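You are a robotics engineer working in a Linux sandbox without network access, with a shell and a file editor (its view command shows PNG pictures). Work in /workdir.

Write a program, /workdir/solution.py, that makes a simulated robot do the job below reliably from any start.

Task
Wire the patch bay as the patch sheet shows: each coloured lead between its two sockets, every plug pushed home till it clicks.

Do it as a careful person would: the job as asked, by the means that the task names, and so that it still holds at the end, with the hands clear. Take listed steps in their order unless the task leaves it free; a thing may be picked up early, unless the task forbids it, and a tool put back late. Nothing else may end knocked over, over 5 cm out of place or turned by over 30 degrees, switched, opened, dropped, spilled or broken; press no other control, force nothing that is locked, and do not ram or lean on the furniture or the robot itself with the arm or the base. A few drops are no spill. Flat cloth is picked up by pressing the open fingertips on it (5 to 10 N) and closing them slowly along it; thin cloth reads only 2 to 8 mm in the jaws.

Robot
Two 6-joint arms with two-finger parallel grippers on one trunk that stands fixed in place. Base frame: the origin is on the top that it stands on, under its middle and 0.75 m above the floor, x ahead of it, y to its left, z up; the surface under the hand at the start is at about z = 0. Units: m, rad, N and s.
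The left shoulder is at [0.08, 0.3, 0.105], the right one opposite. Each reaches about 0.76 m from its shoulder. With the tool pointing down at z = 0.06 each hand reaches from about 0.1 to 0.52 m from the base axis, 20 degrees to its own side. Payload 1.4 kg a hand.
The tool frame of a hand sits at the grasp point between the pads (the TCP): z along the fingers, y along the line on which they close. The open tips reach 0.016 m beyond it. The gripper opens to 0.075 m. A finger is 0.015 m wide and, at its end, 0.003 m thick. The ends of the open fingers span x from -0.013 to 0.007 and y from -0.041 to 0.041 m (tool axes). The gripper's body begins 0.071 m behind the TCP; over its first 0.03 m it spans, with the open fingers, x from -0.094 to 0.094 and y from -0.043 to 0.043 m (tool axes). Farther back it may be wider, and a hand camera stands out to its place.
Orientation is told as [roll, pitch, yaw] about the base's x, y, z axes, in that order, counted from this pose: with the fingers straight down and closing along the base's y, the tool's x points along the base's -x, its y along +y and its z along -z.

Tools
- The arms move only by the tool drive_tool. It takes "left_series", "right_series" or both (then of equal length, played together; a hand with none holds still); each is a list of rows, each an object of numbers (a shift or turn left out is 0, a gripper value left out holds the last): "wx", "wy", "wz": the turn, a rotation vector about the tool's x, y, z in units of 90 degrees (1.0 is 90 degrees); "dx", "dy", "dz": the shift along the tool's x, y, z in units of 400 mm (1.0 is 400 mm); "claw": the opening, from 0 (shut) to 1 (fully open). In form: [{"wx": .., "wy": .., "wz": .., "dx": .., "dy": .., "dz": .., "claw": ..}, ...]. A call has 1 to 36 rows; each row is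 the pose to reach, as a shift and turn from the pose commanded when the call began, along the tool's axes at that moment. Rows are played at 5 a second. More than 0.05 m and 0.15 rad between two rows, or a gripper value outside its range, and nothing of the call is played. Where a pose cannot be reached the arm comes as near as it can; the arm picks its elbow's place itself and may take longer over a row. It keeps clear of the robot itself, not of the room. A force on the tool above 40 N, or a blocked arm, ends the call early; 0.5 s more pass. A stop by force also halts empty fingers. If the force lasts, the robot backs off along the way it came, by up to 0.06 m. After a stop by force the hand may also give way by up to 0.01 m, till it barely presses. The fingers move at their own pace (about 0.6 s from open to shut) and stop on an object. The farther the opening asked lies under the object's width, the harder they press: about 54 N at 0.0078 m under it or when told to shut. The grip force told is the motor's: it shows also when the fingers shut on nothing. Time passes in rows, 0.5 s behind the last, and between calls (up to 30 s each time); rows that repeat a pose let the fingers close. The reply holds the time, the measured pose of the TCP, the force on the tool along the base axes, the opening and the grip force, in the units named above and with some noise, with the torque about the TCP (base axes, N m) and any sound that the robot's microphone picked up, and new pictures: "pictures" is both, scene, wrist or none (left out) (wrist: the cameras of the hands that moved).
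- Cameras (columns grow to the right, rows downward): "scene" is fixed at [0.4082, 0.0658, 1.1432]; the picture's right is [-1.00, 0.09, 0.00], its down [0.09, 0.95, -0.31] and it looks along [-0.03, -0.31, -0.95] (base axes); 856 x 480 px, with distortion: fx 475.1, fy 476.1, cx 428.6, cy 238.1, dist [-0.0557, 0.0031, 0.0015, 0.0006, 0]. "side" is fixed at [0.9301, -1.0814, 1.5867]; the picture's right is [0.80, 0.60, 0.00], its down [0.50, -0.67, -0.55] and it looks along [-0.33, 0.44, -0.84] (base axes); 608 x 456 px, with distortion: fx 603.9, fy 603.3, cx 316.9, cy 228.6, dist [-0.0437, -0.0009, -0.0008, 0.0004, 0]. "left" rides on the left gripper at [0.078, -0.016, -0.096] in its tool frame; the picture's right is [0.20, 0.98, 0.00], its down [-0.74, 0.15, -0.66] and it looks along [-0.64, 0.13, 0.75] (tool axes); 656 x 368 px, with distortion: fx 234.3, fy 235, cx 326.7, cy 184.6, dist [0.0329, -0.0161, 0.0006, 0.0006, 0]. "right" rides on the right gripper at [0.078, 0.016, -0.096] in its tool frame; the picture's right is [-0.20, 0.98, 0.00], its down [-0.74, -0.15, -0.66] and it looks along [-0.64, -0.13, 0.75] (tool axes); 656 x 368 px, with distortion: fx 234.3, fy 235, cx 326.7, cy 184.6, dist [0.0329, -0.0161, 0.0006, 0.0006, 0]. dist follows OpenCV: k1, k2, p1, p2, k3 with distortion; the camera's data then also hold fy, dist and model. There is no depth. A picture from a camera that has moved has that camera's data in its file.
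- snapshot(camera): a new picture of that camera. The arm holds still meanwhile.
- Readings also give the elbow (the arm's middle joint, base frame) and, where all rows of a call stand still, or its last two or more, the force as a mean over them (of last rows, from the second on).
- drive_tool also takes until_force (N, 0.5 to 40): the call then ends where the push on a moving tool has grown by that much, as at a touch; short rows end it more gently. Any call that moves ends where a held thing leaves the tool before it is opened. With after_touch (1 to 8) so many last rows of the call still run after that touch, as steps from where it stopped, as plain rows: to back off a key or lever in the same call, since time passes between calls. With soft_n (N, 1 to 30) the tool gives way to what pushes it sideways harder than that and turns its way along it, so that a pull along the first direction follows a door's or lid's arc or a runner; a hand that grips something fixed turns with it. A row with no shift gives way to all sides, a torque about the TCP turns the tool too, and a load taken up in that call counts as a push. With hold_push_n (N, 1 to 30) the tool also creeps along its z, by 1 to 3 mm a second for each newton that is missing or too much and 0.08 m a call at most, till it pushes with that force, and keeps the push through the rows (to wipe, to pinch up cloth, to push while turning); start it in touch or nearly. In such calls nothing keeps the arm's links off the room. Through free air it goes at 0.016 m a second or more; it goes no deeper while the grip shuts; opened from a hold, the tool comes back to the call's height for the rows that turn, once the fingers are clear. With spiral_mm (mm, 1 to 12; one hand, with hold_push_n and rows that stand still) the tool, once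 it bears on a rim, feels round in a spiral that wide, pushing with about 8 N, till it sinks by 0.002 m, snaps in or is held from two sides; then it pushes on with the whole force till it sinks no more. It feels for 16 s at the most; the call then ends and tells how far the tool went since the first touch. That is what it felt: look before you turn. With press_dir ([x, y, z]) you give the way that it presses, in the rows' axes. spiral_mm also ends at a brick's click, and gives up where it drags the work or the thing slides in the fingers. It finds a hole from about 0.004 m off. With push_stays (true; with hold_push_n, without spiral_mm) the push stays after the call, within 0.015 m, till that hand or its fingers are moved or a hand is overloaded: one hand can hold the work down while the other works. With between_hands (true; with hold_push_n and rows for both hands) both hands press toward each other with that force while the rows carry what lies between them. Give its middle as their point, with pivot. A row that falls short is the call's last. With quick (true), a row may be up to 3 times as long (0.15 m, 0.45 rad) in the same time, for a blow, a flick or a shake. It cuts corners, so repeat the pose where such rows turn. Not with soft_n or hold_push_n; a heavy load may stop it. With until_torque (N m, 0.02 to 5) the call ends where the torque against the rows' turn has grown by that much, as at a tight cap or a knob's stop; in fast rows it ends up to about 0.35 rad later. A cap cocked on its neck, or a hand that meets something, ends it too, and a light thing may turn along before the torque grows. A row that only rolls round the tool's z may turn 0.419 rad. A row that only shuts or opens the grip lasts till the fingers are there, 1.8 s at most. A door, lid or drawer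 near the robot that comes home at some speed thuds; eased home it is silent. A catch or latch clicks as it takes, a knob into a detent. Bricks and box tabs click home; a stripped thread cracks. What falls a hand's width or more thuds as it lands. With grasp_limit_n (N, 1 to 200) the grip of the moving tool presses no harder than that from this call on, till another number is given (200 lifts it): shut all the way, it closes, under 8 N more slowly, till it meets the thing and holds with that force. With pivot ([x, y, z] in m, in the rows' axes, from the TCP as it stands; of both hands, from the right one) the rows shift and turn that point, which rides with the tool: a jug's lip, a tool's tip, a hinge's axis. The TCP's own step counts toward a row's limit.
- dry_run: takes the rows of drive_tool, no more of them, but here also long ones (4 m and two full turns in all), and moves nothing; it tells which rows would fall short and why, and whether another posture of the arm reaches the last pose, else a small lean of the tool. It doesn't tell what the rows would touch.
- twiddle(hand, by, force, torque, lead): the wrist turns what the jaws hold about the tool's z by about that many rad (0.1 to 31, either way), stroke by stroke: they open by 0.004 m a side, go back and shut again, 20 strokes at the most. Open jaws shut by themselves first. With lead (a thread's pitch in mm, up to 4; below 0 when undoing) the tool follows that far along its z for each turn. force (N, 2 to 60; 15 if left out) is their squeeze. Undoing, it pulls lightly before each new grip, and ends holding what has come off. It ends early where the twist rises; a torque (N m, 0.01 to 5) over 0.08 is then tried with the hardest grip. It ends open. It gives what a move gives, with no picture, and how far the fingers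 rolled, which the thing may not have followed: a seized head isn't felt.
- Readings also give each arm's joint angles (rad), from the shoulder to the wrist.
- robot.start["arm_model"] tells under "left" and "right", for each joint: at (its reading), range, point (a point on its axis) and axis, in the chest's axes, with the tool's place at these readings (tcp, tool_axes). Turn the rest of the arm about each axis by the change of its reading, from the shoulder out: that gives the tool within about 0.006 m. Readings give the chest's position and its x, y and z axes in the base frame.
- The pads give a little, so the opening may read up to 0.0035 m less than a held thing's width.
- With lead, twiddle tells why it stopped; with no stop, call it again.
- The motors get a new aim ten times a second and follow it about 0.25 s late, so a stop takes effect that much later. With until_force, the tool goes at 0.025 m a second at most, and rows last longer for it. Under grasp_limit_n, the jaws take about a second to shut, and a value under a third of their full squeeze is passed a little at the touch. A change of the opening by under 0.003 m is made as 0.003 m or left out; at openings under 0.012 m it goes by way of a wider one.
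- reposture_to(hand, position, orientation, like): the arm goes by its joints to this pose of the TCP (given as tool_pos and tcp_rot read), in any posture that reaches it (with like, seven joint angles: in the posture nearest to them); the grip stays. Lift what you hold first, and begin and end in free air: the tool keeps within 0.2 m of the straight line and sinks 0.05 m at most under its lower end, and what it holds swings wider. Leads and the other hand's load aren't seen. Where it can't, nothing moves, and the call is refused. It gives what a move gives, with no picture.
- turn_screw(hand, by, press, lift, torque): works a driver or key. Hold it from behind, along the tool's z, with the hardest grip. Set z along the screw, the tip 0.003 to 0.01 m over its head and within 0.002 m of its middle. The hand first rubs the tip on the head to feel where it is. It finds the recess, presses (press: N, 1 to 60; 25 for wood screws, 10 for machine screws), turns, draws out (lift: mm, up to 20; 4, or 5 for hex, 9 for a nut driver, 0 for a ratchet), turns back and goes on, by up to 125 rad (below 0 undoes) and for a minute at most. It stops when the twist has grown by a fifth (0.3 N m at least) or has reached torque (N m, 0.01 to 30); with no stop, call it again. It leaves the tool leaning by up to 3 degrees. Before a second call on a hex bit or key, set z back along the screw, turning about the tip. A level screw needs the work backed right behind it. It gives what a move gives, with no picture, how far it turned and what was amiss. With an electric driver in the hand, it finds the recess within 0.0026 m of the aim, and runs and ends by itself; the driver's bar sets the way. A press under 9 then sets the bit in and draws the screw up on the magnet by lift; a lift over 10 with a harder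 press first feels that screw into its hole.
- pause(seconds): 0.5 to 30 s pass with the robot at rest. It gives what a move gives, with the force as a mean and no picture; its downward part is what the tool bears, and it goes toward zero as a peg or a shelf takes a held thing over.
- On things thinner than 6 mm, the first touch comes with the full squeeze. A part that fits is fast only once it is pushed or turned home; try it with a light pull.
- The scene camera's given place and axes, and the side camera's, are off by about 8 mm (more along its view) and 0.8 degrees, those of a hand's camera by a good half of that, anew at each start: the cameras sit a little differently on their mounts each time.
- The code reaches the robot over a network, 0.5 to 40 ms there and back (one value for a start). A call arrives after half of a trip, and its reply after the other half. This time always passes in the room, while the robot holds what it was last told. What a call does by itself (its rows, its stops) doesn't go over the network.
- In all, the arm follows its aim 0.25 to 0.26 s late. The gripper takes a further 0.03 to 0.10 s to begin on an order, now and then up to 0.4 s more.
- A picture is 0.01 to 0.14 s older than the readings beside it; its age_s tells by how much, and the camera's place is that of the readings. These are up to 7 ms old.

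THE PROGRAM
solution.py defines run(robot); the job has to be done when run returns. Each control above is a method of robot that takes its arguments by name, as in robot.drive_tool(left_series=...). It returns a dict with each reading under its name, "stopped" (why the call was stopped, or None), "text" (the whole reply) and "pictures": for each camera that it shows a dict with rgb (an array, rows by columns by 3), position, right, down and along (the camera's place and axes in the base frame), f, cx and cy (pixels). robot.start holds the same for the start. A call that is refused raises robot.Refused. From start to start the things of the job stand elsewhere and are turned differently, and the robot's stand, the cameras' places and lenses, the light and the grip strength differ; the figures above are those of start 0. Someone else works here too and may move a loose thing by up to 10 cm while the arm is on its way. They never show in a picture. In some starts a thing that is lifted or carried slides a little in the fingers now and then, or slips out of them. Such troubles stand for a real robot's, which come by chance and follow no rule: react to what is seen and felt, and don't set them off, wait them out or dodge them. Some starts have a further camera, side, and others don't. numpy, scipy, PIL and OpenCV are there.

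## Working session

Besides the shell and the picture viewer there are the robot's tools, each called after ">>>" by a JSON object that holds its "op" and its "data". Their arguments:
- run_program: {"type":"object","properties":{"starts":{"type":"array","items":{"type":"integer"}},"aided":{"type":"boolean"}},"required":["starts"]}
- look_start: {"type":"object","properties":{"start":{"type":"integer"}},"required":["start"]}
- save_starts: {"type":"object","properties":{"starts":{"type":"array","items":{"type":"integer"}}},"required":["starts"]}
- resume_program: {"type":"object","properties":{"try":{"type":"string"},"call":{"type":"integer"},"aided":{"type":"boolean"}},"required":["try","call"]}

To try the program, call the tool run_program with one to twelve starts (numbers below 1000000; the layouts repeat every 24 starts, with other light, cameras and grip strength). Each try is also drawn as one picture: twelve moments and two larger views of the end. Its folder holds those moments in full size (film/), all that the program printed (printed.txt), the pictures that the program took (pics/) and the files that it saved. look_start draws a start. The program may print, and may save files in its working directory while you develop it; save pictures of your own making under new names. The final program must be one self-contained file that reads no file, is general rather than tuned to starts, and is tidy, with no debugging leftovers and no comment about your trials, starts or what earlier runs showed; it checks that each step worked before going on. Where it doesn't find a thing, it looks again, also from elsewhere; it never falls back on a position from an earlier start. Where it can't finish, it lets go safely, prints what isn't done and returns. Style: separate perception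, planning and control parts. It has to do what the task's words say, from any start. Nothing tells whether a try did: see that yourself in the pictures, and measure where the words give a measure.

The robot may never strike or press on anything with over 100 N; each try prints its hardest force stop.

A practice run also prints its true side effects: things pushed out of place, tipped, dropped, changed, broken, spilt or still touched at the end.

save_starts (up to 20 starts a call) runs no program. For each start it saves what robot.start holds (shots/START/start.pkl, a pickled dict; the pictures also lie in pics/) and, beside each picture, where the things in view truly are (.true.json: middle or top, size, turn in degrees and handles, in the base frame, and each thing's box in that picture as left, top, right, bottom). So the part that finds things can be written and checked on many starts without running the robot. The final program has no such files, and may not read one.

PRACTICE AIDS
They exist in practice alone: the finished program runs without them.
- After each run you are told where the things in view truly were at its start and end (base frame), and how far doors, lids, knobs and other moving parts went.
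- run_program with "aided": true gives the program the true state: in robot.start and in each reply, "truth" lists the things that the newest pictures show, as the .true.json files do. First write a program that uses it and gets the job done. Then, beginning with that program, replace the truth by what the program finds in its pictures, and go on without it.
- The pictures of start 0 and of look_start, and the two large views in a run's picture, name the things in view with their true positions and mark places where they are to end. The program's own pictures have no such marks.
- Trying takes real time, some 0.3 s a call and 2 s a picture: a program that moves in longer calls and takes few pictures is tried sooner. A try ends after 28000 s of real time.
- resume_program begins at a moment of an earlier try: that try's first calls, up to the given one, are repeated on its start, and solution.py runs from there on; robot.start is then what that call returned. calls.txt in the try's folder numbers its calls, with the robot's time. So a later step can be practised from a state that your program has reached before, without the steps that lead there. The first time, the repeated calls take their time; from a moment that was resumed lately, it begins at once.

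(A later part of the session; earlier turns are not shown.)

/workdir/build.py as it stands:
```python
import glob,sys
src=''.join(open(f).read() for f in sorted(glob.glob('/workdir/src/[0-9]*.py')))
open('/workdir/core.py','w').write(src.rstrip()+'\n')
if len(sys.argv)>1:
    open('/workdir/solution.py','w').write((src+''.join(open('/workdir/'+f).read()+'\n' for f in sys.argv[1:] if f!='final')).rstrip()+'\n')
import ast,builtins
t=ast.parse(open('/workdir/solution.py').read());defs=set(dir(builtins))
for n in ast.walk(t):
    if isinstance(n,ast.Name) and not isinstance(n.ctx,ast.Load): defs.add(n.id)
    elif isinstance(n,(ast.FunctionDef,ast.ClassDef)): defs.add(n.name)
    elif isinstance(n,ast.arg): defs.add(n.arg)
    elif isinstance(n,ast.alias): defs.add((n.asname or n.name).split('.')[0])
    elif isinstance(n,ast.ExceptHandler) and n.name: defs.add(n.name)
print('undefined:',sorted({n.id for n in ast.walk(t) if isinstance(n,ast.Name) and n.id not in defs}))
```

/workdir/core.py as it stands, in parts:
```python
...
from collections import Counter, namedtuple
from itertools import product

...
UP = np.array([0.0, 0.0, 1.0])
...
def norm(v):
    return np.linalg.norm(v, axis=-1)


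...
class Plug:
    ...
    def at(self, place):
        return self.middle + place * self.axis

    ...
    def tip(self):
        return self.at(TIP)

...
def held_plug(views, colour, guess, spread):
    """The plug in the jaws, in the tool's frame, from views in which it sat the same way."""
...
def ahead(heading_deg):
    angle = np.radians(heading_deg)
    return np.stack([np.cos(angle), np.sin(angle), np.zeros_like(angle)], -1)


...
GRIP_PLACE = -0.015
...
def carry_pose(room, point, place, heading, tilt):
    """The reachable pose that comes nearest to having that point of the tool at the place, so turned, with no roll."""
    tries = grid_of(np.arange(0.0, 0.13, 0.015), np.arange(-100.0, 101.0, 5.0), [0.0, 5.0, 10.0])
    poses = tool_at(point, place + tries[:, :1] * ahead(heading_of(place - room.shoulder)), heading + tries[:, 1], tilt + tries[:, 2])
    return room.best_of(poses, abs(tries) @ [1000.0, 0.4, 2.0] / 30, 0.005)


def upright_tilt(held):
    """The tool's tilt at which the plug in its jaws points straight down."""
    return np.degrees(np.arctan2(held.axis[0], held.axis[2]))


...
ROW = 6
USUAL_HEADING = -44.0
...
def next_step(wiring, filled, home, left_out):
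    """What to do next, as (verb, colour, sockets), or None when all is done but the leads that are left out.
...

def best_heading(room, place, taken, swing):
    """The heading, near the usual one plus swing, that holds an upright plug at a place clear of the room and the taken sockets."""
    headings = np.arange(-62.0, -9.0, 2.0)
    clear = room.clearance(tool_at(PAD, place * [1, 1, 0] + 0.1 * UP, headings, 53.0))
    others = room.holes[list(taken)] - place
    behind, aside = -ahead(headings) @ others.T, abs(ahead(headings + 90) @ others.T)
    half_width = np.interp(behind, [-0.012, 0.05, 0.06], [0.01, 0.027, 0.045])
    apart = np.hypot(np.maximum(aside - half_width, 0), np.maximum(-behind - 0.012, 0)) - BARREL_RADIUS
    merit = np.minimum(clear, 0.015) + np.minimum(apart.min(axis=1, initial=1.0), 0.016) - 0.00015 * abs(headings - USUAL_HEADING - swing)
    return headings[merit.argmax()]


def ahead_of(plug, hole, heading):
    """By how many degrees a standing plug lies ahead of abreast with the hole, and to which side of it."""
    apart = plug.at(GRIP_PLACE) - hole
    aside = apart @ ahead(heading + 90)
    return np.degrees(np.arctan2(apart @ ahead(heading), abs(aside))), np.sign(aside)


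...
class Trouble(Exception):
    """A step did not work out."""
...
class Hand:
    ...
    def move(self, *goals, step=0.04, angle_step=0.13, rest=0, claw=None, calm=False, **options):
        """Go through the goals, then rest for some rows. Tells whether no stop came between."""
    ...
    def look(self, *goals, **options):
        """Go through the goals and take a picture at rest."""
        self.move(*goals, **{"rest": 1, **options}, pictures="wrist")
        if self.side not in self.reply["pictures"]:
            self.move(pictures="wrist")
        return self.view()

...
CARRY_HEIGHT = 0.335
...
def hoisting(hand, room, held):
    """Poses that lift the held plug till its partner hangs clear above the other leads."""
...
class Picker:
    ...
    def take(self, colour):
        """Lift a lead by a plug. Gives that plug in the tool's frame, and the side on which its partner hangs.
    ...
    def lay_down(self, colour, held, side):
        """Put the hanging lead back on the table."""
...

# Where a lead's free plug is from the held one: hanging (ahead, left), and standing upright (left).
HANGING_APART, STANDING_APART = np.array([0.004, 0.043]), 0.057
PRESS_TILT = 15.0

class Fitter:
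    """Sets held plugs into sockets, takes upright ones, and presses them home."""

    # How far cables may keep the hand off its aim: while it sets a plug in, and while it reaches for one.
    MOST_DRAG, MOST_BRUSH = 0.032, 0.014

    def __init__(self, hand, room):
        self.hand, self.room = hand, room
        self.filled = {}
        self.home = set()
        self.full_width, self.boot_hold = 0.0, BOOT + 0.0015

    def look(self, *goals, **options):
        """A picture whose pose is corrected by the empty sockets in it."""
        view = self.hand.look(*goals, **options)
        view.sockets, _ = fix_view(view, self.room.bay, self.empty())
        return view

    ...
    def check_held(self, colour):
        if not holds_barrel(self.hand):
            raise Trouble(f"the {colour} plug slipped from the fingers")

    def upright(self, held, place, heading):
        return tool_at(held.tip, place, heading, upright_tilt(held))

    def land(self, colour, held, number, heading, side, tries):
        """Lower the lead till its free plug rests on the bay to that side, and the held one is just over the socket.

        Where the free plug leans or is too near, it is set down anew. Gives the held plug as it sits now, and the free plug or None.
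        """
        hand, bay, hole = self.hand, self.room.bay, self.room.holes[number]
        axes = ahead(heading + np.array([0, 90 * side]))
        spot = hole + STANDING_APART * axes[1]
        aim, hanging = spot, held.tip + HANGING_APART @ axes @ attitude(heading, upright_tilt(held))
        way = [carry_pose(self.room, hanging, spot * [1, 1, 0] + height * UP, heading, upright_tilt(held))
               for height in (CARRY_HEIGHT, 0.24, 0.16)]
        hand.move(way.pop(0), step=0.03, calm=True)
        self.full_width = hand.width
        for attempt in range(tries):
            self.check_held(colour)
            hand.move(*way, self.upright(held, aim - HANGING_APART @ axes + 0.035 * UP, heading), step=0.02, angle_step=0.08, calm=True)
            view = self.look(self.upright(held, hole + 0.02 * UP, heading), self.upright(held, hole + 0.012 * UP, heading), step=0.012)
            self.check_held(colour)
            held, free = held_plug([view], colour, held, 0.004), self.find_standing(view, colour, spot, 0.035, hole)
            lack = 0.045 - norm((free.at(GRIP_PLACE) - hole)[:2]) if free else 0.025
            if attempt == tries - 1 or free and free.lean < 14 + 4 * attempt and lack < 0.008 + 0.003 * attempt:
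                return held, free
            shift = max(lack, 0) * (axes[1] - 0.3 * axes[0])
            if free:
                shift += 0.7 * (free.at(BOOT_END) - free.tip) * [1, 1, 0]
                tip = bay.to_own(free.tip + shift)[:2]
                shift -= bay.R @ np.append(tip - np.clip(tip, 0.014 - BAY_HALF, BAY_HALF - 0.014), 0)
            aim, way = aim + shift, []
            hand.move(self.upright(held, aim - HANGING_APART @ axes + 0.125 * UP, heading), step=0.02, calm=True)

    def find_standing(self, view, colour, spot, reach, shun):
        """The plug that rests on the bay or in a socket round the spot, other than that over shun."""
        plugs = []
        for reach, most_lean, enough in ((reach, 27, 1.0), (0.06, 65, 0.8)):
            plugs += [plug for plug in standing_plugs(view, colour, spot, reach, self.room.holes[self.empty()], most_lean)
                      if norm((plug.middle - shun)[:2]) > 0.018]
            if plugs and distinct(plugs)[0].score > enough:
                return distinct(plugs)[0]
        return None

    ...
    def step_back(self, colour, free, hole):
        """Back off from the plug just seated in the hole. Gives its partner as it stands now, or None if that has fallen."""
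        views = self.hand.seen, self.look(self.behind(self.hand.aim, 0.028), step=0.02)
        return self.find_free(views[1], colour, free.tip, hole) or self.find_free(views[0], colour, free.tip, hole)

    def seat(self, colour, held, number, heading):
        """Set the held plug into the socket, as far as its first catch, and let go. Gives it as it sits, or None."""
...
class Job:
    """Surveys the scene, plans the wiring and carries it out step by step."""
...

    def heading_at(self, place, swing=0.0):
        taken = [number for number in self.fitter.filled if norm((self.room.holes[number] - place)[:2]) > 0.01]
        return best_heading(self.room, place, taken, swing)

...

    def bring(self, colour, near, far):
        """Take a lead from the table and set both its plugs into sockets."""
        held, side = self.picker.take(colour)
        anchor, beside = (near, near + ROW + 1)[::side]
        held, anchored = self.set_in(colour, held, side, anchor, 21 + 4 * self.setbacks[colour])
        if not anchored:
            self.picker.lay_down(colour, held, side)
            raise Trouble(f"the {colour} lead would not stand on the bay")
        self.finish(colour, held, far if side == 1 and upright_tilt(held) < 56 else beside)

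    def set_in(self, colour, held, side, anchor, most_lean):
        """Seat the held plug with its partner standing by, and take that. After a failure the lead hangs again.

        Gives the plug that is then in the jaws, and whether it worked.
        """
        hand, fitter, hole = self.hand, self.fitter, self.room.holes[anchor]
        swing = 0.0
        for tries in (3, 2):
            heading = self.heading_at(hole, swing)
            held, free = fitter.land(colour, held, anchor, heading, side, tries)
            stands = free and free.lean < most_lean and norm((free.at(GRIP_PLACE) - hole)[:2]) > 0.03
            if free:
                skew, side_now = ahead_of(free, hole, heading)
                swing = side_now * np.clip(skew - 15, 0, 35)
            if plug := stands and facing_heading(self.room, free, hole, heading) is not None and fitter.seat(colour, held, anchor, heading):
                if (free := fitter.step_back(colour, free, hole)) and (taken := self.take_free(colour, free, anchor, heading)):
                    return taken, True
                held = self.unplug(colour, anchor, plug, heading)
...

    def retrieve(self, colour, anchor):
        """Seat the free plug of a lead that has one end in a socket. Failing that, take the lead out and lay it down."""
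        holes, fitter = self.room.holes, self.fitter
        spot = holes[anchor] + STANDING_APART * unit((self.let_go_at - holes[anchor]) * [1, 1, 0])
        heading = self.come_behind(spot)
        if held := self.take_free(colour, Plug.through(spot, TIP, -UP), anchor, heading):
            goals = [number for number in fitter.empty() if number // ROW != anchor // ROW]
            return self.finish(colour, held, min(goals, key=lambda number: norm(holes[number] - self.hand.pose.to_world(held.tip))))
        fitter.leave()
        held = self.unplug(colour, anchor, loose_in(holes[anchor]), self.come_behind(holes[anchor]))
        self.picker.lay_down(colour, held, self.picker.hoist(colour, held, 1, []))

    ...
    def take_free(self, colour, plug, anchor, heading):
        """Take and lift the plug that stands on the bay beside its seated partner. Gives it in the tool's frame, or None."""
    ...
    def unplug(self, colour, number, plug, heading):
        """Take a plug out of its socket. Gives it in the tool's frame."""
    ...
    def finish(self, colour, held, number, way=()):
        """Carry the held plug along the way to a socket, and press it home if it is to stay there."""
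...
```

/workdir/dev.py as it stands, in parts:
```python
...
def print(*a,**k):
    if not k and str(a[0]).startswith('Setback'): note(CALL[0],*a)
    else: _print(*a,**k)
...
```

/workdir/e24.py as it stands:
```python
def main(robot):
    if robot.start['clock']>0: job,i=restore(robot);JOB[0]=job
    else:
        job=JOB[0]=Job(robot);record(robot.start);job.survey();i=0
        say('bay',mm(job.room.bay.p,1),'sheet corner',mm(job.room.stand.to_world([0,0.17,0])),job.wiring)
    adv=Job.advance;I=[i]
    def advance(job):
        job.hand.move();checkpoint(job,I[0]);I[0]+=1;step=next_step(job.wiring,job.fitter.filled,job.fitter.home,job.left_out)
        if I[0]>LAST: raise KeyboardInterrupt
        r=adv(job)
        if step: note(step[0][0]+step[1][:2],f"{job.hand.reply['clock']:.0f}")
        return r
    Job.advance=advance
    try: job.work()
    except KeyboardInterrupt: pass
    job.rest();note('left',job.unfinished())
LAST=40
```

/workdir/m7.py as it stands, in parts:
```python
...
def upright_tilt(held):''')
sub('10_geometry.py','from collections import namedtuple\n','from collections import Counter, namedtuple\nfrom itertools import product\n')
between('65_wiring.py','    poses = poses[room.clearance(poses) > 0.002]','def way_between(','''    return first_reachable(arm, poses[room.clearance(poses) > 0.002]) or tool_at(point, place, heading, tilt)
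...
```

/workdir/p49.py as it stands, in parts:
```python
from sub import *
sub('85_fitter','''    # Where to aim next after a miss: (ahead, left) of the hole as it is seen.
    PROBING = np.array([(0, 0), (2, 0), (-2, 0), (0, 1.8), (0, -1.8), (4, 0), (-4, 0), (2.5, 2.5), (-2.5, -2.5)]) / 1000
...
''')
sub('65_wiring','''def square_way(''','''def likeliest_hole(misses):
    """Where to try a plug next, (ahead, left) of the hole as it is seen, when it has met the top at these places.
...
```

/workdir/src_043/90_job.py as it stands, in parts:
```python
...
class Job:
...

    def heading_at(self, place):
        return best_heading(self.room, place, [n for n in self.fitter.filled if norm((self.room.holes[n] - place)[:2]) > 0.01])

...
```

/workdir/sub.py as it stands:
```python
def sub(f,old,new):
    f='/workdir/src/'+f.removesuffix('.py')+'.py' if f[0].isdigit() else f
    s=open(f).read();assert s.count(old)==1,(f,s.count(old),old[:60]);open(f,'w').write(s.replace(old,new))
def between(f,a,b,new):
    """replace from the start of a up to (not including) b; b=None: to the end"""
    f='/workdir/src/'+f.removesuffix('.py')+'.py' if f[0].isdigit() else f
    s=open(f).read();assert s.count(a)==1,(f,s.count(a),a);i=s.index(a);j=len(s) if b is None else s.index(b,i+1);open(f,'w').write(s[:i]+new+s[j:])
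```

>>> {"op": "run_program", "data": {"starts": [43,2419], "aided": true}}

```text
start 43: the program ran to its end; ended at 92 s after 40 calls; force stops 0; side effects: pb blue lead a is still touched; picture: runs/050_start43/film.png
truly, at the start (base frame, m): purple patch lead middle [0.33, -0.591, 0.004]; purple jack plug middle [0.233, -0.615, 0.007], turned 93.0 degrees; purple jack plug middle [0.23, -0.567, 0.007], turned 93.0 degrees; yellow patch lead middle [0.413, -0.507, 0.004]; yellow jack plug middle [0.323, -0.554, 0.007], turned 104.0 degrees; yellow jack plug middle [0.311, -0.507, 0.007], turned 104.0 degrees; white patch lead middle [0.266, -0.058, 0.006]; white jack plug middle [0.198, -0.138, 0.007], turned 128.0 degrees; white jack plug middle [0.174, -0.099, 0.007], turned 128.0 degrees; blue patch lead middle [0.241, -0.01, 0.006]; blue jack plug middle [0.142, -0.014, 0.007], turned 79.0 degrees; blue jack plug middle [0.143, 0.021, 0.007], turned 84.0 degrees; orange patch lead middle [0.434, 0.179, 0.004]; orange jack plug middle [0.335, 0.153, 0.007], turned 91.0 degrees; orange jack plug middle [0.334, 0.201, 0.007], turned 91.0 degrees; burnt valve middle [0.2, 0.48, 0.044], turned 90.0 degrees
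truly, at the end (base frame, m): purple patch lead middle [0.33, -0.591, 0.004]; purple jack plug middle [0.233, -0.615, 0.007], turned 93.0 degrees; purple jack plug middle [0.23, -0.567, 0.007], turned 93.0 degrees; yellow patch lead middle [0.413, -0.507, 0.004]; yellow jack plug middle [0.323, -0.554, 0.007], turned 104.0 degrees; yellow jack plug middle [0.311, -0.507, 0.007], turned 104.0 degrees; white patch lead middle [0.24, 0.054, 0.004]; white jack plug middle [0.259, -0.045, 0.007], turned 179.0 degrees; white jack plug middle [0.231, -0.045, 0.007], turned -172.0 degrees; blue patch lead middle [0.323, -0.371, 0.187]; blue jack plug middle [0.268, -0.361, 0.124], turned 44.0 degrees; blue jack plug middle [0.315, -0.355, 0.075], turned 11.0 degrees; orange patch lead middle [0.434, 0.179, 0.004]; orange jack plug middle [0.335, 0.153, 0.007], turned 91.0 degrees; orange jack plug middle [0.334, 0.201, 0.007], turned 91.0 degrees; burnt valve middle [0.2, 0.48, 0.044], turned 90.0 degrees
[-33 -28 0] hang [54 4 -125]/10 at [20 -24 72] | tip [14 -24 0] boot [18 -4 75] 14 ['[23 -25 37]/16']
[-47 -5 0] hang [57 6 -125]/9 at [11 1 70] | tip [-3 2 -6] boot [12 0 76] 9 ['[6 -0 31]/10']
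[-44 -7 0] hang [54 3 -124]/10 at [9 -2 71] | tip [-4 2 -5] boot [9 -1 76] 7 ['[5 -1 31]/10']
[-40 -9 0] hang [54 0 -127]/9 at [14 -9 68] | tip [6 -4 0] boot [18 0 75] 13 ['[16 -5 37]/18']
[-46 -5 0] hang [57 5 -126]/9 at [9 1 69] | tip [-2 1 -7] boot [9 -2 76] 7 ['[5 -1 30]/10']
[-44 -5 0] hang [53 3 -126]/10 at [9 -3 69] | tip [-2 1 -6] boot [9 -1 77] 6 ['[6 -2 30]/10']
[-42 -7 0] hang [55 1 -127]/9 at [12 -4 68] | tip [-4 2 -6] boot [13 1 76] 9 ['[6 -0 30]/11']

cpu 6

start 2419: the program ran to its end; ended at 92 s after 40 calls; force stops 0; side effects: pb blue lead a is still touched; picture: runs/050_start2419/film.png
truly, at the start (base frame, m): purple patch lead middle [0.33, -0.591, 0.004]; purple jack plug middle [0.233, -0.615, 0.007], turned 93.0 degrees; purple jack plug middle [0.23, -0.567, 0.007], turned 93.0 degrees; yellow patch lead middle [0.413, -0.507, 0.004]; yellow jack plug middle [0.323, -0.554, 0.007], turned 104.0 degrees; yellow jack plug middle [0.311, -0.507, 0.007], turned 104.0 degrees; white patch lead middle [0.266, -0.058, 0.006]; white jack plug middle [0.198, -0.138, 0.007], turned 128.0 degrees; white jack plug middle [0.174, -0.099, 0.007], turned 128.0 degrees; blue patch lead middle [0.241, -0.01, 0.006]; blue jack plug middle [0.142, -0.014, 0.007], turned 79.0 degrees; blue jack plug middle [0.143, 0.021, 0.007], turned 84.0 degrees; orange patch lead middle [0.434, 0.179, 0.004]; orange jack plug middle [0.335, 0.153, 0.007], turned 91.0 degrees; orange jack plug middle [0.334, 0.201, 0.007], turned 91.0 degrees; burnt valve middle [0.2, 0.48, 0.044], turned 90.0 degrees
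truly, at the end (base frame, m): purple patch lead middle [0.33, -0.591, 0.004]; purple jack plug middle [0.233, -0.615, 0.007], turned 93.0 degrees; purple jack plug middle [0.23, -0.567, 0.007], turned 93.0 degrees; yellow patch lead middle [0.413, -0.507, 0.004]; yellow jack plug middle [0.323, -0.554, 0.007], turned 104.0 degrees; yellow jack plug middle [0.311, -0.507, 0.007], turned 104.0 degrees; white patch lead middle [0.253, 0.045, 0.004]; white jack plug middle [0.262, -0.057, 0.007], turned 173.0 degrees; white jack plug middle [0.221, -0.05, 0.007], turned 175.0 degrees; blue patch lead middle [0.32, -0.378, 0.186]; blue jack plug middle [0.268, -0.363, 0.124], turned 42.0 degrees; blue jack plug middle [0.314, -0.356, 0.075], turned -9.0 degrees; orange patch lead middle [0.434, 0.179, 0.004]; orange jack plug middle [0.335, 0.153, 0.007], turned 91.0 degrees; orange jack plug middle [0.334, 0.201, 0.007], turned 91.0 degrees; thumb nut middle [0.248, 0.604, 0.134], turned 90.0 degrees
[-33 -28 0] hang [52 -1 -132]/10 at [18 -29 65] | tip [15 -24 -0] boot [16 -13 74] 15 ['[23 -33 36]/22']
[-48 -4 0] hang [53 0 -132]/10 at [4 -4 63] | tip [-2 1 -6] boot [11 -4 76] 9 ['[6 -3 31]/12']
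[-45 -5 0] hang [53 -3 -133]/10 at [6 -7 63] | tip [1 -1 0] boot [-13 10 75] 12 ['[4 -3 30]/9']
[-47 -4 0] hang [51 -3 -133]/10 at [4 -6 63] | tip [-2 1 -4] boot [4 3 77] 4 ['[6 -3 31]/12']
[-45 -5 0] hang [52 -3 -132]/10 at [6 -7 64] | tip [-2 2 -7] boot [10 -8 76] 10 ['[4 -3 30]/9']
[-42 -7 0] hang [48 -1 -133]/11 at [6 -6 62] | tip [-1 2 -6] boot [10 -8 76] 9 ['[6 -4 31]/12']
[-41 -9 0] hang [53 1 -134]/10 at [11 -7 61] | tip [-1 -0 -6] boot [7 1 77] 5 ['[5 -2 30]/10']

cpu 6
```

```bash
cd /workdir && cat sub.py; cat > p50.py <<'E'
from sub import *
between('85_fitter','    def land(','    def find_standing(','''    def land(self, colour, held, number, beside, heading, side):
        """Lower the lead so that its free plug drops into the socket beside, and bring the held one just over its own socket.

        After a miss the lead is lifted and set down anew. Gives the held plug as it sits now, and the free plug or None.
        """
        hand, (hole, spot) = self.hand, self.room.holes[[number, beside]]
        axes = ahead(heading + np.array([0, 90 * side]))
        place = spot - HANGING_APART @ axes
        way = [carry_pose(self.room, held.tip, place * [1, 1, 0] + CARRY_HEIGHT * UP, heading, upright_tilt(held))]
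        guesses = cycle(np.array([(-0.02, 0.012), (-0.01, -0.025), (0.03, 0.013)]) @ axes)
        for attempt in range(self.LANDINGS):
            way += [carry_pose(self.room, held.tip, place + height * UP, heading, upright_tilt(held)) for height in (0.175, 0.125)]
            hand.move(*way[:-1], step=0.025, calm=True, rest=1)
            self.check_held(colour)
            self.full_width = hand.width
            view = self.look(way[-1], self.upright(held, place + 0.035 * UP, heading), step=0.02, angle_step=0.08, calm=True)
            free = self.find_standing(view, colour, spot, 0.035, place)
            last = attempt == self.LANDINGS - 1
            if last or not free or will_stand(free, spot, attempt):
                view = self.look(self.upright(held, hole + 0.02 * UP, heading), self.upright(held, hole + 0.012 * UP, heading), step=0.012)
                self.check_held(colour)
                held, free = held_plug([view], colour, held, 0.004), self.find_standing(view, colour, spot, 0.035, hole)
                if last or free and will_stand(free, spot, attempt):
                    return held, free
            way = [self.upright(held, place + 0.11 * UP, heading)]
            place = place + ((spot - free.tip) * [1, 1, 0] if free else next(guesses))
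            place = hole + (place - hole) * min(1, 0.05 / norm(place - hole))

''')
sub('85_fitter','''# Where a lead's free plug is from the held one: hanging (ahead, left), and standing upright (left).
HANGING_APART, STANDING_APART = np.array([0.004, 0.043]), 0.057
''','''# Where the tip of a lead's free plug hangs from the held one (ahead, aside), and how far from it that plug stands upright.
HANGING_APART, STANDING_APART = np.array([0.004, 0.047]), 0.057
''')
sub('85_fitter','''    MOST_DRAG, MOST_BRUSH = 0.032, 0.014
''','''    MOST_DRAG, MOST_BRUSH = 0.032, 0.014
    LANDINGS = 8
''')
sub('65_wiring','''def ahead_of(''','''def rests_in(plug, hole):
    return norm((plug.tip - hole)[:2]) < 0.006 and plug.tip[2] < hole[2] - 0.002


def will_stand(plug, hole, misses):
    """Whether a plug that was to drop into the hole is safe from falling. After some misses it will do if it is upright near by."""
    return rests_in(plug, hole) or norm((plug.tip - hole)[:2]) < 0.012 and plug.lean < 4 * (misses - 1)


def ahead_of(''')
between('90_job','    def bring(','    def retrieve(','''    def bring(self, colour, near, far):
        """Take a lead from the table and set both its plugs into sockets."""
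        held, side = self.picker.take(colour)
        anchor, beside = (near, near + ROW + 1)[::side]
        held, anchored = self.set_in(colour, held, side, anchor, beside)
        if not anchored:
            self.picker.lay_down(colour, held, side)
            raise Trouble(f"the {colour} lead would not stand on the bay")
        self.finish(colour, held, far if side == 1 and upright_tilt(held) < 56 else beside)

    def set_in(self, colour, held, side, anchor, beside):
        """Seat the held plug with its partner standing by, and take that. After a failure the lead hangs again.

        Gives the plug that is then in the jaws, and whether it worked.
        """
        hand, fitter, hole = self.hand, self.fitter, self.room.holes[anchor]
        heading = self.heading_at(hole)
        for _ in range(2):
            held, free = fitter.land(colour, held, anchor, beside, heading, side)
            if plug := free and free.lean < 27 and fitter.seat(colour, held, anchor, heading):
                if (free := fitter.step_back(colour, free, hole)) and (taken := self.take_free(colour, free, anchor, heading)):
                    return taken, True
                held = self.unplug(colour, anchor, plug, heading)
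            hand.move(*hoisting(hand, self.room, held), step=0.035, calm=True)
        return held, False

''')
sub('90_job','def heading_at(self, place, swing=0.0):','def heading_at(self, place):')
sub('90_job','place, taken, swing)','place, taken)')
sub('65_wiring','def best_heading(room, place, taken, swing):\n    """The heading, near the usual one plus swing, that','def best_heading(room, place, taken):\n    """The heading near the usual one that')
sub('65_wiring',' - USUAL_HEADING - swing)',' - USUAL_HEADING)')
sub('10_geometry','import product','import cycle, product')
E
python3 p50.py && sed -i 's/^LAST=.*/LAST=40/' e24.py && cat > e29.py <<'E'
_adv0=Job.advance
def _adv(job):
    s=next_step(job.wiring,job.fitter.filled,job.fitter.home,job.left_out)
    if s and len(job.fitter.filled)>=NFILL: raise KeyboardInterrupt
    return _adv0(job)
Job.advance=_adv
NFILL=4
E
python3 build.py dev.py e24.py e29.py
```

```text
def sub(f,old,new):
    f='/workdir/src/'+f.removesuffix('.py')+'.py' if f[0].isdigit() else f
    s=open(f).read();assert s.count(old)==1,(f,s.count(old),old[:60]);open(f,'w').write(s.replace(old,new))
def between(f,a,b,new):
    """replace from the start of a up to (not including) b; b=None: to the end"""
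    f='/workdir/src/'+f.removesuffix('.py')+'.py' if f[0].isdigit() else f
    s=open(f).read();assert s.count(a)==1,(f,s.count(a),a);i=s.index(a);j=len(s) if b is None else s.index(b,i+1);open(f,'w').write(s[:i]+new+s[j:])
undefined: []
```

>>> {"op": "run_program", "data": {"starts": [43,2419,3019,3002,3022,3015], "aided": true}}

```text
start 43: the program ran to its end; ended at 209 s after 130 calls; force stops 0; side effects: none; picture: runs/051_start43/film.png
truly, at the start (base frame, m): purple patch lead middle [0.33, -0.591, 0.004]; purple jack plug middle [0.233, -0.615, 0.007], turned 93.0 degrees; purple jack plug middle [0.23, -0.567, 0.007], turned 93.0 degrees; yellow patch lead middle [0.413, -0.507, 0.004]; yellow jack plug middle [0.323, -0.554, 0.007], turned 104.0 degrees; yellow jack plug middle [0.311, -0.507, 0.007], turned 104.0 degrees; white patch lead middle [0.266, -0.058, 0.006]; white jack plug middle [0.198, -0.138, 0.007], turned 128.0 degrees; white jack plug middle [0.174, -0.099, 0.007], turned 128.0 degrees; blue patch lead middle [0.241, -0.01, 0.006]; blue jack plug middle [0.142, -0.014, 0.007], turned 79.0 degrees; blue jack plug middle [0.143, 0.021, 0.007], turned 84.0 degrees; orange patch lead middle [0.434, 0.179, 0.004]; orange jack plug middle [0.335, 0.153, 0.007], turned 91.0 degrees; orange jack plug middle [0.334, 0.201, 0.007], turned 91.0 degrees; burnt valve middle [0.2, 0.48, 0.044], turned 90.0 degrees
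truly, at the end (base frame, m): purple patch lead middle [0.33, -0.592, 0.004]; purple jack plug middle [0.233, -0.615, 0.007], turned 93.0 degrees; purple jack plug middle [0.23, -0.567, 0.007], turned 92.0 degrees; yellow patch lead middle [0.301, -0.358, 0.157]; yellow jack plug middle [0.27, -0.355, 0.066], turned 42.0 degrees; yellow jack plug middle [0.309, -0.355, 0.054], turned 19.0 degrees; white patch lead middle [0.259, 0.056, 0.004]; white jack plug middle [0.267, -0.045, 0.007], turned 174.0 degrees; white jack plug middle [0.245, -0.041, 0.007], turned -175.0 degrees; blue patch lead middle [0.301, -0.412, 0.155]; blue jack plug middle [0.27, -0.398, 0.066], turned 41.0 degrees; blue jack plug middle [0.309, -0.398, 0.054], turned -26.0 degrees; orange patch lead middle [0.434, 0.179, 0.004]; orange jack plug middle [0.335, 0.153, 0.007], turned 91.0 degrees; orange jack plug middle [0.334, 0.201, 0.007], turned 91.0 degrees; burnt valve middle [0.2, 0.48, 0.044], turned 90.0 degrees
bbl 109 ; bye 205 ; left ['yellow', 'orange', 'purple', 'blue', 'white']
cpu 10

start 2419: the program ran to its end; ended at 233 s after 139 calls; force stops 0; side effects: none; picture: runs/051_start2419/film.png
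truly, at the start (base frame, m): purple patch lead middle [0.33, -0.591, 0.004]; purple jack plug middle [0.233, -0.615, 0.007], turned 93.0 degrees; purple jack plug middle [0.23, -0.567, 0.007], turned 93.0 degrees; yellow patch lead middle [0.413, -0.507, 0.004]; yellow jack plug middle [0.323, -0.554, 0.007], turned 104.0 degrees; yellow jack plug middle [0.311, -0.507, 0.007], turned 104.0 degrees; white patch lead middle [0.266, -0.058, 0.006]; white jack plug middle [0.198, -0.138, 0.007], turned 128.0 degrees; white jack plug middle [0.174, -0.099, 0.007], turned 128.0 degrees; blue patch lead middle [0.241, -0.01, 0.006]; blue jack plug middle [0.142, -0.014, 0.007], turned 79.0 degrees; blue jack plug middle [0.143, 0.021, 0.007], turned 84.0 degrees; orange patch lead middle [0.434, 0.179, 0.004]; orange jack plug middle [0.335, 0.153, 0.007], turned 91.0 degrees; orange jack plug middle [0.334, 0.201, 0.007], turned 91.0 degrees; burnt valve middle [0.2, 0.48, 0.044], turned 90.0 degrees
truly, at the end (base frame, m): purple patch lead middle [0.33, -0.591, 0.004]; purple jack plug middle [0.233, -0.615, 0.007], turned 93.0 degrees; purple jack plug middle [0.23, -0.567, 0.007], turned 93.0 degrees; yellow patch lead middle [0.301, -0.357, 0.157]; yellow jack plug middle [0.27, -0.355, 0.065], turned 49.0 degrees; yellow jack plug middle [0.309, -0.354, 0.054], turned 35.0 degrees; white patch lead middle [0.242, 0.055, 0.004]; white jack plug middle [0.267, -0.043, 0.007], turned -178.0 degrees; white jack plug middle [0.232, -0.044, 0.007], turned -172.0 degrees; blue patch lead middle [0.302, -0.412, 0.155]; blue jack plug middle [0.27, -0.398, 0.066], turned 34.0 degrees; blue jack plug middle [0.309, -0.397, 0.054], turned -27.0 degrees; orange patch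 lead middle [0.434, 0.179, 0.004]; orange jack plug middle [0.335, 0.153, 0.007], turned 91.0 degrees; orange jack plug middle [0.334, 0.201, 0.007], turned 91.0 degrees; thumb nut middle [0.248, 0.604, 0.134], turned 90.0 degrees
bbl 136 ; bye 229 ; left ['yellow', 'orange', 'purple', 'blue', 'white']
cpu 11

start 3019: the program ran to its end; ended at 203 s after 126 calls; force stops 0; side effects: none; picture: runs/051_start3019/film.png
truly, at the start (base frame, m): purple patch lead middle [0.33, -0.591, 0.004]; purple jack plug middle [0.233, -0.615, 0.007], turned 93.0 degrees; purple jack plug middle [0.23, -0.567, 0.007], turned 93.0 degrees; yellow patch lead middle [0.413, -0.507, 0.004]; yellow jack plug middle [0.323, -0.554, 0.007], turned 104.0 degrees; yellow jack plug middle [0.311, -0.507, 0.007], turned 104.0 degrees; white patch lead middle [0.266, -0.058, 0.006]; white jack plug middle [0.198, -0.138, 0.007], turned 128.0 degrees; white jack plug middle [0.174, -0.099, 0.007], turned 128.0 degrees; blue patch lead middle [0.241, -0.01, 0.006]; blue jack plug middle [0.142, -0.014, 0.007], turned 79.0 degrees; blue jack plug middle [0.143, 0.021, 0.007], turned 84.0 degrees; orange patch lead middle [0.434, 0.179, 0.004]; orange jack plug middle [0.335, 0.153, 0.007], turned 91.0 degrees; orange jack plug middle [0.334, 0.201, 0.007], turned 91.0 degrees; burnt valve middle [0.2, 0.48, 0.044], turned 90.0 degrees
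truly, at the end (base frame, m): purple patch lead middle [0.329, -0.592, 0.004]; purple jack plug middle [0.233, -0.615, 0.007], turned 93.0 degrees; purple jack plug middle [0.229, -0.573, 0.007], turned 95.0 degrees; yellow patch lead middle [0.301, -0.358, 0.157]; yellow jack plug middle [0.27, -0.355, 0.066], turned 46.0 degrees; yellow jack plug middle [0.309, -0.354, 0.054], turned 32.0 degrees; white patch lead middle [0.251, 0.036, 0.004]; white jack plug middle [0.262, -0.064, 0.007], turned 173.0 degrees; white jack plug middle [0.225, -0.061, 0.007], turned 178.0 degrees; blue patch lead middle [0.301, -0.413, 0.155]; blue jack plug middle [0.27, -0.398, 0.067], turned 37.0 degrees; blue jack plug middle [0.309, -0.397, 0.054], turned -22.0 degrees; orange patch lead middle [0.434, 0.179, 0.004]; orange jack plug middle [0.335, 0.153, 0.007], turned 91.0 degrees; orange jack plug middle [0.334, 0.201, 0.007], turned 91.0 degrees; burnt valve middle [0.2, 0.48, 0.044], turned 90.0 degrees
bbl 110 ; bye 198 ; left ['yellow', 'orange', 'purple', 'blue', 'white']
cpu 10

start 3002: the program ran to its end; ended at 204 s after 125 calls; force stops 0; side effects: none; picture: runs/051_start3002/film.png
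truly, at the start (base frame, m): purple patch lead middle [0.359, -0.622, 0.004]; purple jack plug middle [0.257, -0.633, 0.007], turned 83.0 degrees; purple jack plug middle [0.264, -0.585, 0.007], turned 83.0 degrees; yellow patch lead middle [0.321, -0.505, 0.004]; yellow jack plug middle [0.222, -0.528, 0.007], turned 90.0 degrees; yellow jack plug middle [0.223, -0.48, 0.007], turned 90.0 degrees; white patch lead middle [0.474, -0.066, 0.0]; white jack plug middle [0.373, -0.08, 0.007], turned 85.0 degrees; white jack plug middle [0.378, -0.032, 0.007], turned 85.0 degrees; blue patch lead middle [0.467, 0.006, 0.0]; blue jack plug middle [0.368, 0.028, 0.007], turned 64.0 degrees; blue jack plug middle [0.389, 0.071, 0.007], turned 64.0 degrees; orange patch lead middle [0.356, 0.11, 0.004]; orange jack plug middle [0.252, 0.116, 0.007], turned 67.0 degrees; orange jack plug middle [0.271, 0.161, 0.007], turned 67.0 degrees; burnt valve middle [0.2, 0.48, 0.044], turned 90.0 degrees
truly, at the end (base frame, m): purple patch lead middle [0.359, -0.622, 0.004]; purple jack plug middle [0.257, -0.633, 0.007], turned 83.0 degrees; purple jack plug middle [0.264, -0.585, 0.007], turned 83.0 degrees; yellow patch lead middle [0.301, -0.359, 0.157]; yellow jack plug middle [0.27, -0.355, 0.066], turned 44.0 degrees; yellow jack plug middle [0.309, -0.355, 0.054], turned 29.0 degrees; white patch lead middle [0.469, -0.062, 0.001]; white jack plug middle [0.373, -0.081, 0.007], turned 86.0 degrees; white jack plug middle [0.368, -0.051, 0.007], turned 97.0 degrees; blue patch lead middle [0.303, -0.403, 0.156]; blue jack plug middle [0.271, -0.398, 0.066], turned 44.0 degrees; blue jack plug middle [0.309, -0.397, 0.054], turned 31.0 degrees; orange patch lead middle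 [0.353, 0.138, 0.004]; orange jack plug middle [0.25, 0.119, 0.007], turned 81.0 degrees; orange jack plug middle [0.259, 0.163, 0.007], turned 84.0 degrees; burnt valve middle [0.2, 0.48, 0.044], turned 90.0 degrees
bbl 109 ; bye 200 ; left ['yellow', 'orange', 'purple', 'blue', 'white']
cpu 10

start 3022: the program ran to its end; ended at 265 s after 143 calls; force stops 0; side effects: none; picture: runs/051_start3022/film.png
truly, at the start (base frame, m): purple patch lead middle [0.398, -0.573, 0.004]; purple jack plug middle [0.312, -0.628, 0.007], turned 109.0 degrees; purple jack plug middle [0.296, -0.583, 0.007], turned 109.0 degrees; yellow patch lead middle [0.451, -0.466, 0.003]; yellow jack plug middle [0.369, -0.526, 0.007], turned 113.0 degrees; yellow jack plug middle [0.351, -0.482, 0.007], turned 113.0 degrees; white patch lead middle [0.266, -0.122, 0.004]; white jack plug middle [0.176, -0.172, 0.007], turned 101.0 degrees; white jack plug middle [0.166, -0.125, 0.007], turned 101.0 degrees; blue patch lead middle [0.258, 0.056, 0.004]; blue jack plug middle [0.181, 0.003, 0.007], turned 123.0 degrees; blue jack plug middle [0.155, 0.044, 0.007], turned 123.0 degrees; orange patch lead middle [0.387, 0.116, 0.004]; orange jack plug middle [0.289, 0.088, 0.007], turned 93.0 degrees; orange jack plug middle [0.287, 0.136, 0.007], turned 93.0 degrees; thumb nut middle [0.248, 0.604, 0.134], turned 90.0 degrees
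truly, at the end (base frame, m): purple patch lead middle [0.398, -0.573, 0.004]; purple jack plug middle [0.312, -0.628, 0.007], turned 109.0 degrees; purple jack plug middle [0.296, -0.583, 0.007], turned 109.0 degrees; yellow patch lead middle [0.301, -0.359, 0.157]; yellow jack plug middle [0.27, -0.354, 0.066], turned 44.0 degrees; yellow jack plug middle [0.309, -0.355, 0.054], turned 34.0 degrees; white patch lead middle [0.266, -0.122, 0.004]; white jack plug middle [0.176, -0.172, 0.007], turned 101.0 degrees; white jack plug middle [0.166, -0.125, 0.007], turned 101.0 degrees; blue patch lead middle [0.279, -0.427, 0.147]; blue jack plug middle [0.271, -0.398, 0.066], turned 49.0 degrees; blue jack plug middle [0.309, -0.398, 0.054], turned 38.0 degrees; orange patch lead middle [0.387, 0.116, 0.004]; orange jack plug middle [0.289, 0.088, 0.007], turned 93.0 degrees; orange jack plug middle [0.287, 0.136, 0.007], turned 93.0 degrees; burnt valve middle [0.2, 0.48, 0.044], turned 90.0 degrees
bbl 155 ; bye 260 ; left ['yellow', 'orange', 'purple', 'blue', 'white']
cpu 18

start 3015: the program ran to its end; ended at 206 s after 125 calls; force stops 0; side effects: none; picture: runs/051_start3015/film.png
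truly, at the start (base frame, m): purple patch lead middle [0.344, -0.578, 0.004]; purple jack plug middle [0.253, -0.623, 0.007], turned 103.0 degrees; purple jack plug middle [0.242, -0.577, 0.007], turned 103.0 degrees; yellow patch lead middle [0.402, -0.459, 0.004]; yellow jack plug middle [0.321, -0.52, 0.007], turned 114.0 degrees; yellow jack plug middle [0.302, -0.476, 0.007], turned 114.0 degrees; white patch lead middle [0.256, -0.131, 0.005]; white jack plug middle [0.152, -0.132, 0.007], turned 67.0 degrees; white jack plug middle [0.171, -0.088, 0.007], turned 67.0 degrees; blue patch lead middle [0.403, 0.038, 0.004]; blue jack plug middle [0.312, -0.007, 0.007], turned 102.0 degrees; blue jack plug middle [0.301, 0.04, 0.007], turned 102.0 degrees; orange patch lead middle [0.279, 0.079, 0.004]; orange jack plug middle [0.176, 0.084, 0.007], turned 70.0 degrees; orange jack plug middle [0.193, 0.129, 0.007], turned 70.0 degrees; burnt valve middle [0.2, 0.48, 0.044], turned 90.0 degrees
truly, at the end (base frame, m): purple patch lead middle [0.344, -0.578, 0.004]; purple jack plug middle [0.253, -0.623, 0.007], turned 103.0 degrees; purple jack plug middle [0.242, -0.577, 0.007], turned 103.0 degrees; yellow patch lead middle [0.301, -0.357, 0.157]; yellow jack plug middle [0.27, -0.355, 0.067], turned 40.0 degrees; yellow jack plug middle [0.309, -0.354, 0.054], turned 30.0 degrees; white patch lead middle [0.256, -0.131, 0.005]; white jack plug middle [0.152, -0.132, 0.007], turned 67.0 degrees; white jack plug middle [0.171, -0.088, 0.007], turned 67.0 degrees; blue patch lead middle [0.304, -0.402, 0.156]; blue jack plug middle [0.271, -0.398, 0.065], turned 48.0 degrees; blue jack plug middle [0.309, -0.397, 0.054], turned 30.0 degrees; orange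 patch lead middle [0.279, 0.08, 0.004]; orange jack plug middle [0.176, 0.084, 0.007], turned 70.0 degrees; orange jack plug middle [0.193, 0.129, 0.007], turned 70.0 degrees; burnt valve middle [0.2, 0.48, 0.044], turned 90.0 degrees
bbl 114 ; bye 202 ; left ['yellow', 'orange', 'purple', 'blue', 'white']
cpu 11
```

```bash
cd /workdir; cat > t61.py <<'E'
# landings per lead: lean of the free plug (truth z in brackets) at each look
import sys,glob,re
for pre in sys.argv[1:]:
  for d in sorted(glob.glob(f'/workdir/runs/{pre}*')):
    out=[];cur='';tag=''
    for l in open(d+'/trace.txt'):
        m=re.match(r'\d+ (\S+) ',l)
        if m: tag=m[1]
        if 'standing_plugs' in l and tag.endswith('land'):
            T=re.findall(r'\[(-?\d+) (-?\d+) (-?\d+)\]/(\d+)',l.split('T:')[-1]) if 'T:' in l else [];last=min(T,key=lambda t:int(t[2])) if T else None;col=l.split()[1][:2]
        if '< find_standing' in l and tag.endswith('land'):
            m=re.search(r'P\(\[(\S+) (\S+) (\S+)\]',l)
            cur+=(f'{float(m[3]):.0f}' if m else '-')+(f'({last[2]}/{last[3]}) ' if last else ' ')
        if '< land' in l: out.append(col+': '+cur);cur=''
    print(d[-5:],'| '.join(out))
E
python3 t61.py 051
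```

```text
t2419 bl: 81(81/21) 80(80/26) 80(81/23) 76(75/9) 75(75/9) | ye: 82(82/17) 83(83/14) 77(75/9) 75(75/9) 
t3002 bl: 83(83/14) 76(76/9) 75(74/2) | ye: 83(82/16) 83(83/14) 77(76/12) 74(75/6) 
t3015 bl: 83(83/12) 76(75/9) 74(74/2) | ye: 84(83/12) 77(75/11) 75(75/11) 
t3019 bl: 82(82/17) 76(75/9) 74(75/9) | ye: 82(83/15) 78(76/11) 74(74/2) 
t3022 bl: -(83/15) 81(82/16) 83(85/18) 82(86/18) 82(85/18) 82(86/18) 81(85/18) 72(86/18) 83(86/18) 83(83/7) | ye: 81(82/15) 83(83/12) 80(82/16) 83(83/14) 81(82/18) 74(76/12) 72(74/2) 
art43 bl: 82(82/18) 76(75/9) 75(75/9) | ye: 83(82/16) 84(83/13) 76(75/11) 75(75/11) 
```

```bash
cd /workdir && python3 - <<'E'
import re
for d,a,b in (('051_start3022',20,125),('051_start2419',20,40)):
  n=0
  for l in open(f'/workdir/runs/{d}/trace.txt'):
    m=re.match(r'(\d+) (\S+) t=\S+ p=(\[.*?\]) (\S+)',l)
    if m: n=int(m[1]);tag=m[2];p=m[3]+' '+m[4]
    if a<=n<=b and tag.endswith(('land','hoist')):
        if 'hanging' in l: print(l.strip()[:100])
        if 'standing_pl' in l: T=l.split('T:')[-1].strip()
        if '< find_standing' in l:
            m=re.search(r'P\(\[(.*?)\] \[(.*?)\] (\S+)\)',l)
            if m:
                import numpy as np
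                c=np.array(m[1].split(),float);ax=np.array(m[2].split(),float);print(n,p,'tip',(c+38.5*ax).round(0),'boot',(-77*ax[:2]).round(0),m[3],T)
            else: print(n,p,None,T)
E
```

```text
hanging 1  T:[208 -24 368]/2 [203 -16 333]/17 [44 18 35]
31 [272 -385 133] -43/59/-1 None [270 -385 118]/1 [280 -380 83]/15
32 [272 -397 111] -43/60/-1 tip [ 273. -389.   44.] boot [14. 18.] 1.22 [271 -397 95]/2 [282 -381 82]/16
34 [305 -358 134] -43/59/-1 tip [ 330. -382.   46.] boot [ 4. 18.] 0.87 [303 -357 119]/1 [313 -362 85]/18
36 [280 -349 135] -44/59/-0 tip [ 308. -378.   46.] boot [21.  5.] 0.86 [279 -348 120]/1 [289 -353 86]/18
38 [278 -348 134] -43/59/-1 tip [ 310. -382.   45.] boot [12. 15.] 0.85 [277 -347 119]/1 [286 -351 85]/18
40 [276 -347 135] -43/59/-1 tip [ 283. -363.   46.] boot [19. 15.] 0.99 [275 -346 120]/1 [285 -350 86]/18
42 [294 -352 134] -43/59/-1 tip [ 307. -372.   46.] boot [31.  2.] 0.86 [293 -351 119]/1 [303 -355 85]/18
44 [290 -351 135] -43/59/-1 tip [ 291. -366.   46.] boot [ 54. -20.] 0.90 [288 -351 120]/1 [298 -355 86]/18
46 [299 -356 135] -44/59/-1 tip [ 327. -383.   45.] boot [ 6. 15.] 0.89 [298 -355 120]/1 [307 -359 86]/18
47 [273 -398 113] -44/59/-1 tip [ 291. -375.   45.] boot [5. 8.] 1.23 [272 -397 97]/1 [293 -373 83]/7
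hanging 1  T:[366 -546 373]/3 [384 -502 284]/11 [79 38 75]
95 [271 -342 133] -43/58/-1 tip [ 305. -322.   44.] boot [11. 18.] 1.19 [272 -343 120]/2 [315 -315 82]/15
97 [275 -329 134] -43/58/-1 tip [ 317. -301.   45.] boot [12. 11.] 1.24 [276 -330 121]/3 [324 -298 83]/12
99 [267 -339 135] -44/58/-0 tip [ 301. -317.   44.] boot [15. 15.] 1.23 [268 -339 122]/3 [312 -311 82]/16
101 [275 -332 133] -44/58/-0 tip [ 316. -307.   45.] boot [12. 14.] 1.19 [276 -333 120]/3 [323 -303 83]/14
103 [268 -337 134] -43/58/-1 tip [ 298. -314.   44.] boot [13. 18.] 1.21 [269 -338 121]/3 [310 -307 82]/18
105 [278 -333 133] -43/58/-1 tip [ 304. -311.   36.] boot [13. 10.] 1.12 [279 -334 120]/2 [315 -308 76]/12
106 [270 -353 112] -43/58/-1 tip [ 307. -311.   34.] boot [-2.  4.] 1.18 [271 -354 99]/3 [310 -311 74]/2
hanging 1  T:[250 53 369]/3 [260 124 240]/3 [95 49 133]
27 [273 -386 134] -44/61/-0 tip [ 322. -384.   44.] boot [21. -6.] 1.24 [272 -386 118]/3 [330 -388 81]/21
29 [261 -355 135] -44/60/0 tip [ 293. -351.   45.] boot [33. -7.] 1.21 [259 -354 119]/3 [309 -354 80]/26
31 [275 -358 136] -44/61/-0 tip [ 319. -357.   44.] boot [25. -8.] 1.26 [274 -358 120]/3 [330 -359 81]/23
33 [266 -355 135] -44/61/-0 tip [ 308. -354.   37.] boot [ 9. -2.] 1.18 [265 -354 119]/3 [314 -356 75]/9
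34 [269 -398 112] -44/61/-1 tip [ 306. -353.   37.] boot [15. -5.] 1.15 [269 -397 96]/3 [314 -356 75]/9
```

```bash
cd /workdir && cat > t62.py <<'E'
import re,glob,sys,numpy as np
O=[]
for d in sorted(glob.glob(f'/workdir/runs/{sys.argv[1]}*')):
  first=True
  for l in open(d+'/trace.txt'):
    m=re.match(r'(\d+) (\S+) t=\S+ p=(\[.*?\]) (\S+?)/',l)
    if m: tag=m[2];h=np.radians(float(m[4]))
    if 'hanging' in l: first=True;side=int(l.split()[1]);hang=l.split()[-3:]
    if 'standing_pl' in l and 'T:' in l: T=[np.array(t,float) for t in re.findall(r'\[(-?\d+) (-?\d+) (-?\d+)\]/',l.split('T:')[-1])]
    if '< find_standing' in l and tag.endswith('land') and first:
        first=False;m=re.search(r'P\(\[(.*?)\] \[(.*?)\] (\S+)\)',l)
        if m and T:
            c=np.array(m[1].split(),float);ax=np.array(m[2].split(),float);o=(c+38.5*ax-max(T,key=lambda t:t[2]))[:2]
            O.append((side,o@[np.cos(h),np.sin(h)],side*o@[-np.sin(h),np.cos(h)],float(m[3])))
print(' '.join(f'{s:+d}:{a:.0f},{b:.0f}' for s,a,b,c in O));O=np.array(O);print(np.median(O[O[:,0]>0],0),np.median(O[O[:,0]<0],0) if (O[:,0]<0).any() else '',np.sort(O[:,3])[:6])
E
python3 t62.py 051
cat > p51.py <<'E'
from sub import *
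sub('85_fitter','''            if last or not free or will_stand(free, spot, attempt):
                view = self.look(self.upright(held, hole + 0.02 * UP, heading), self.upright(held, hole + 0.012 * UP, heading), step=0.012)
''','''            if last or not free or free.score < 1 or will_stand(free, spot, hole, attempt):
                view = self.look(self.upright(held, place + 0.02 * UP, heading), self.upright(held, hole + 0.012 * UP, heading), step=0.012)
''')
sub('85_fitter','if last or free and will_stand(free, spot, attempt):','if last or free and will_stand(free, spot, hole, attempt):')
sub('85_fitter','''            place = place + ((spot - free.tip) * [1, 1, 0] if free else next(guesses))
            place = hole + (place - hole) * min(1, 0.05 / norm(place - hole))
''','''            place = place + (landing_shift(free, spot) if free else next(guesses))
            place = hole + (place - hole) * min(1, 0.06 / norm(place - hole))
''')
between('65_wiring','def will_stand(','def ahead_of(','''def will_stand(plug, hole, partner, misses):
    """Whether a plug that was to drop into the hole can be left so. After some misses it may stand upright, clear of its partner."""
    return rests_in(plug, hole) or plug.lean < 4 * (misses - 1) and norm((plug.at(GRIP_PLACE) - partner)[:2]) > 0.028


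def landing_shift(plug, hole):
    """How far to move a lead whose plug has missed the hole. A tip that meets the socket's nut slides off it outward."""
    miss = (hole - plug.tip) * [1, 1, 0]
    return miss * np.interp(norm(miss), [0.011, 0.025], [0.62, 0.95])


''')
E
python3 p51.py
```

```text
+1:35,36 +1:18,39 +1:3,42 +1:8,40 +1:11,45 +1:11,45 +1:36,31 +1:4,41 +1:10,37 +1:34,36 +1:12,40
[ 1.         11.07855508 39.59990288  1.24      ]  [1.14 1.19 1.19 1.2  1.22 1.24]
```

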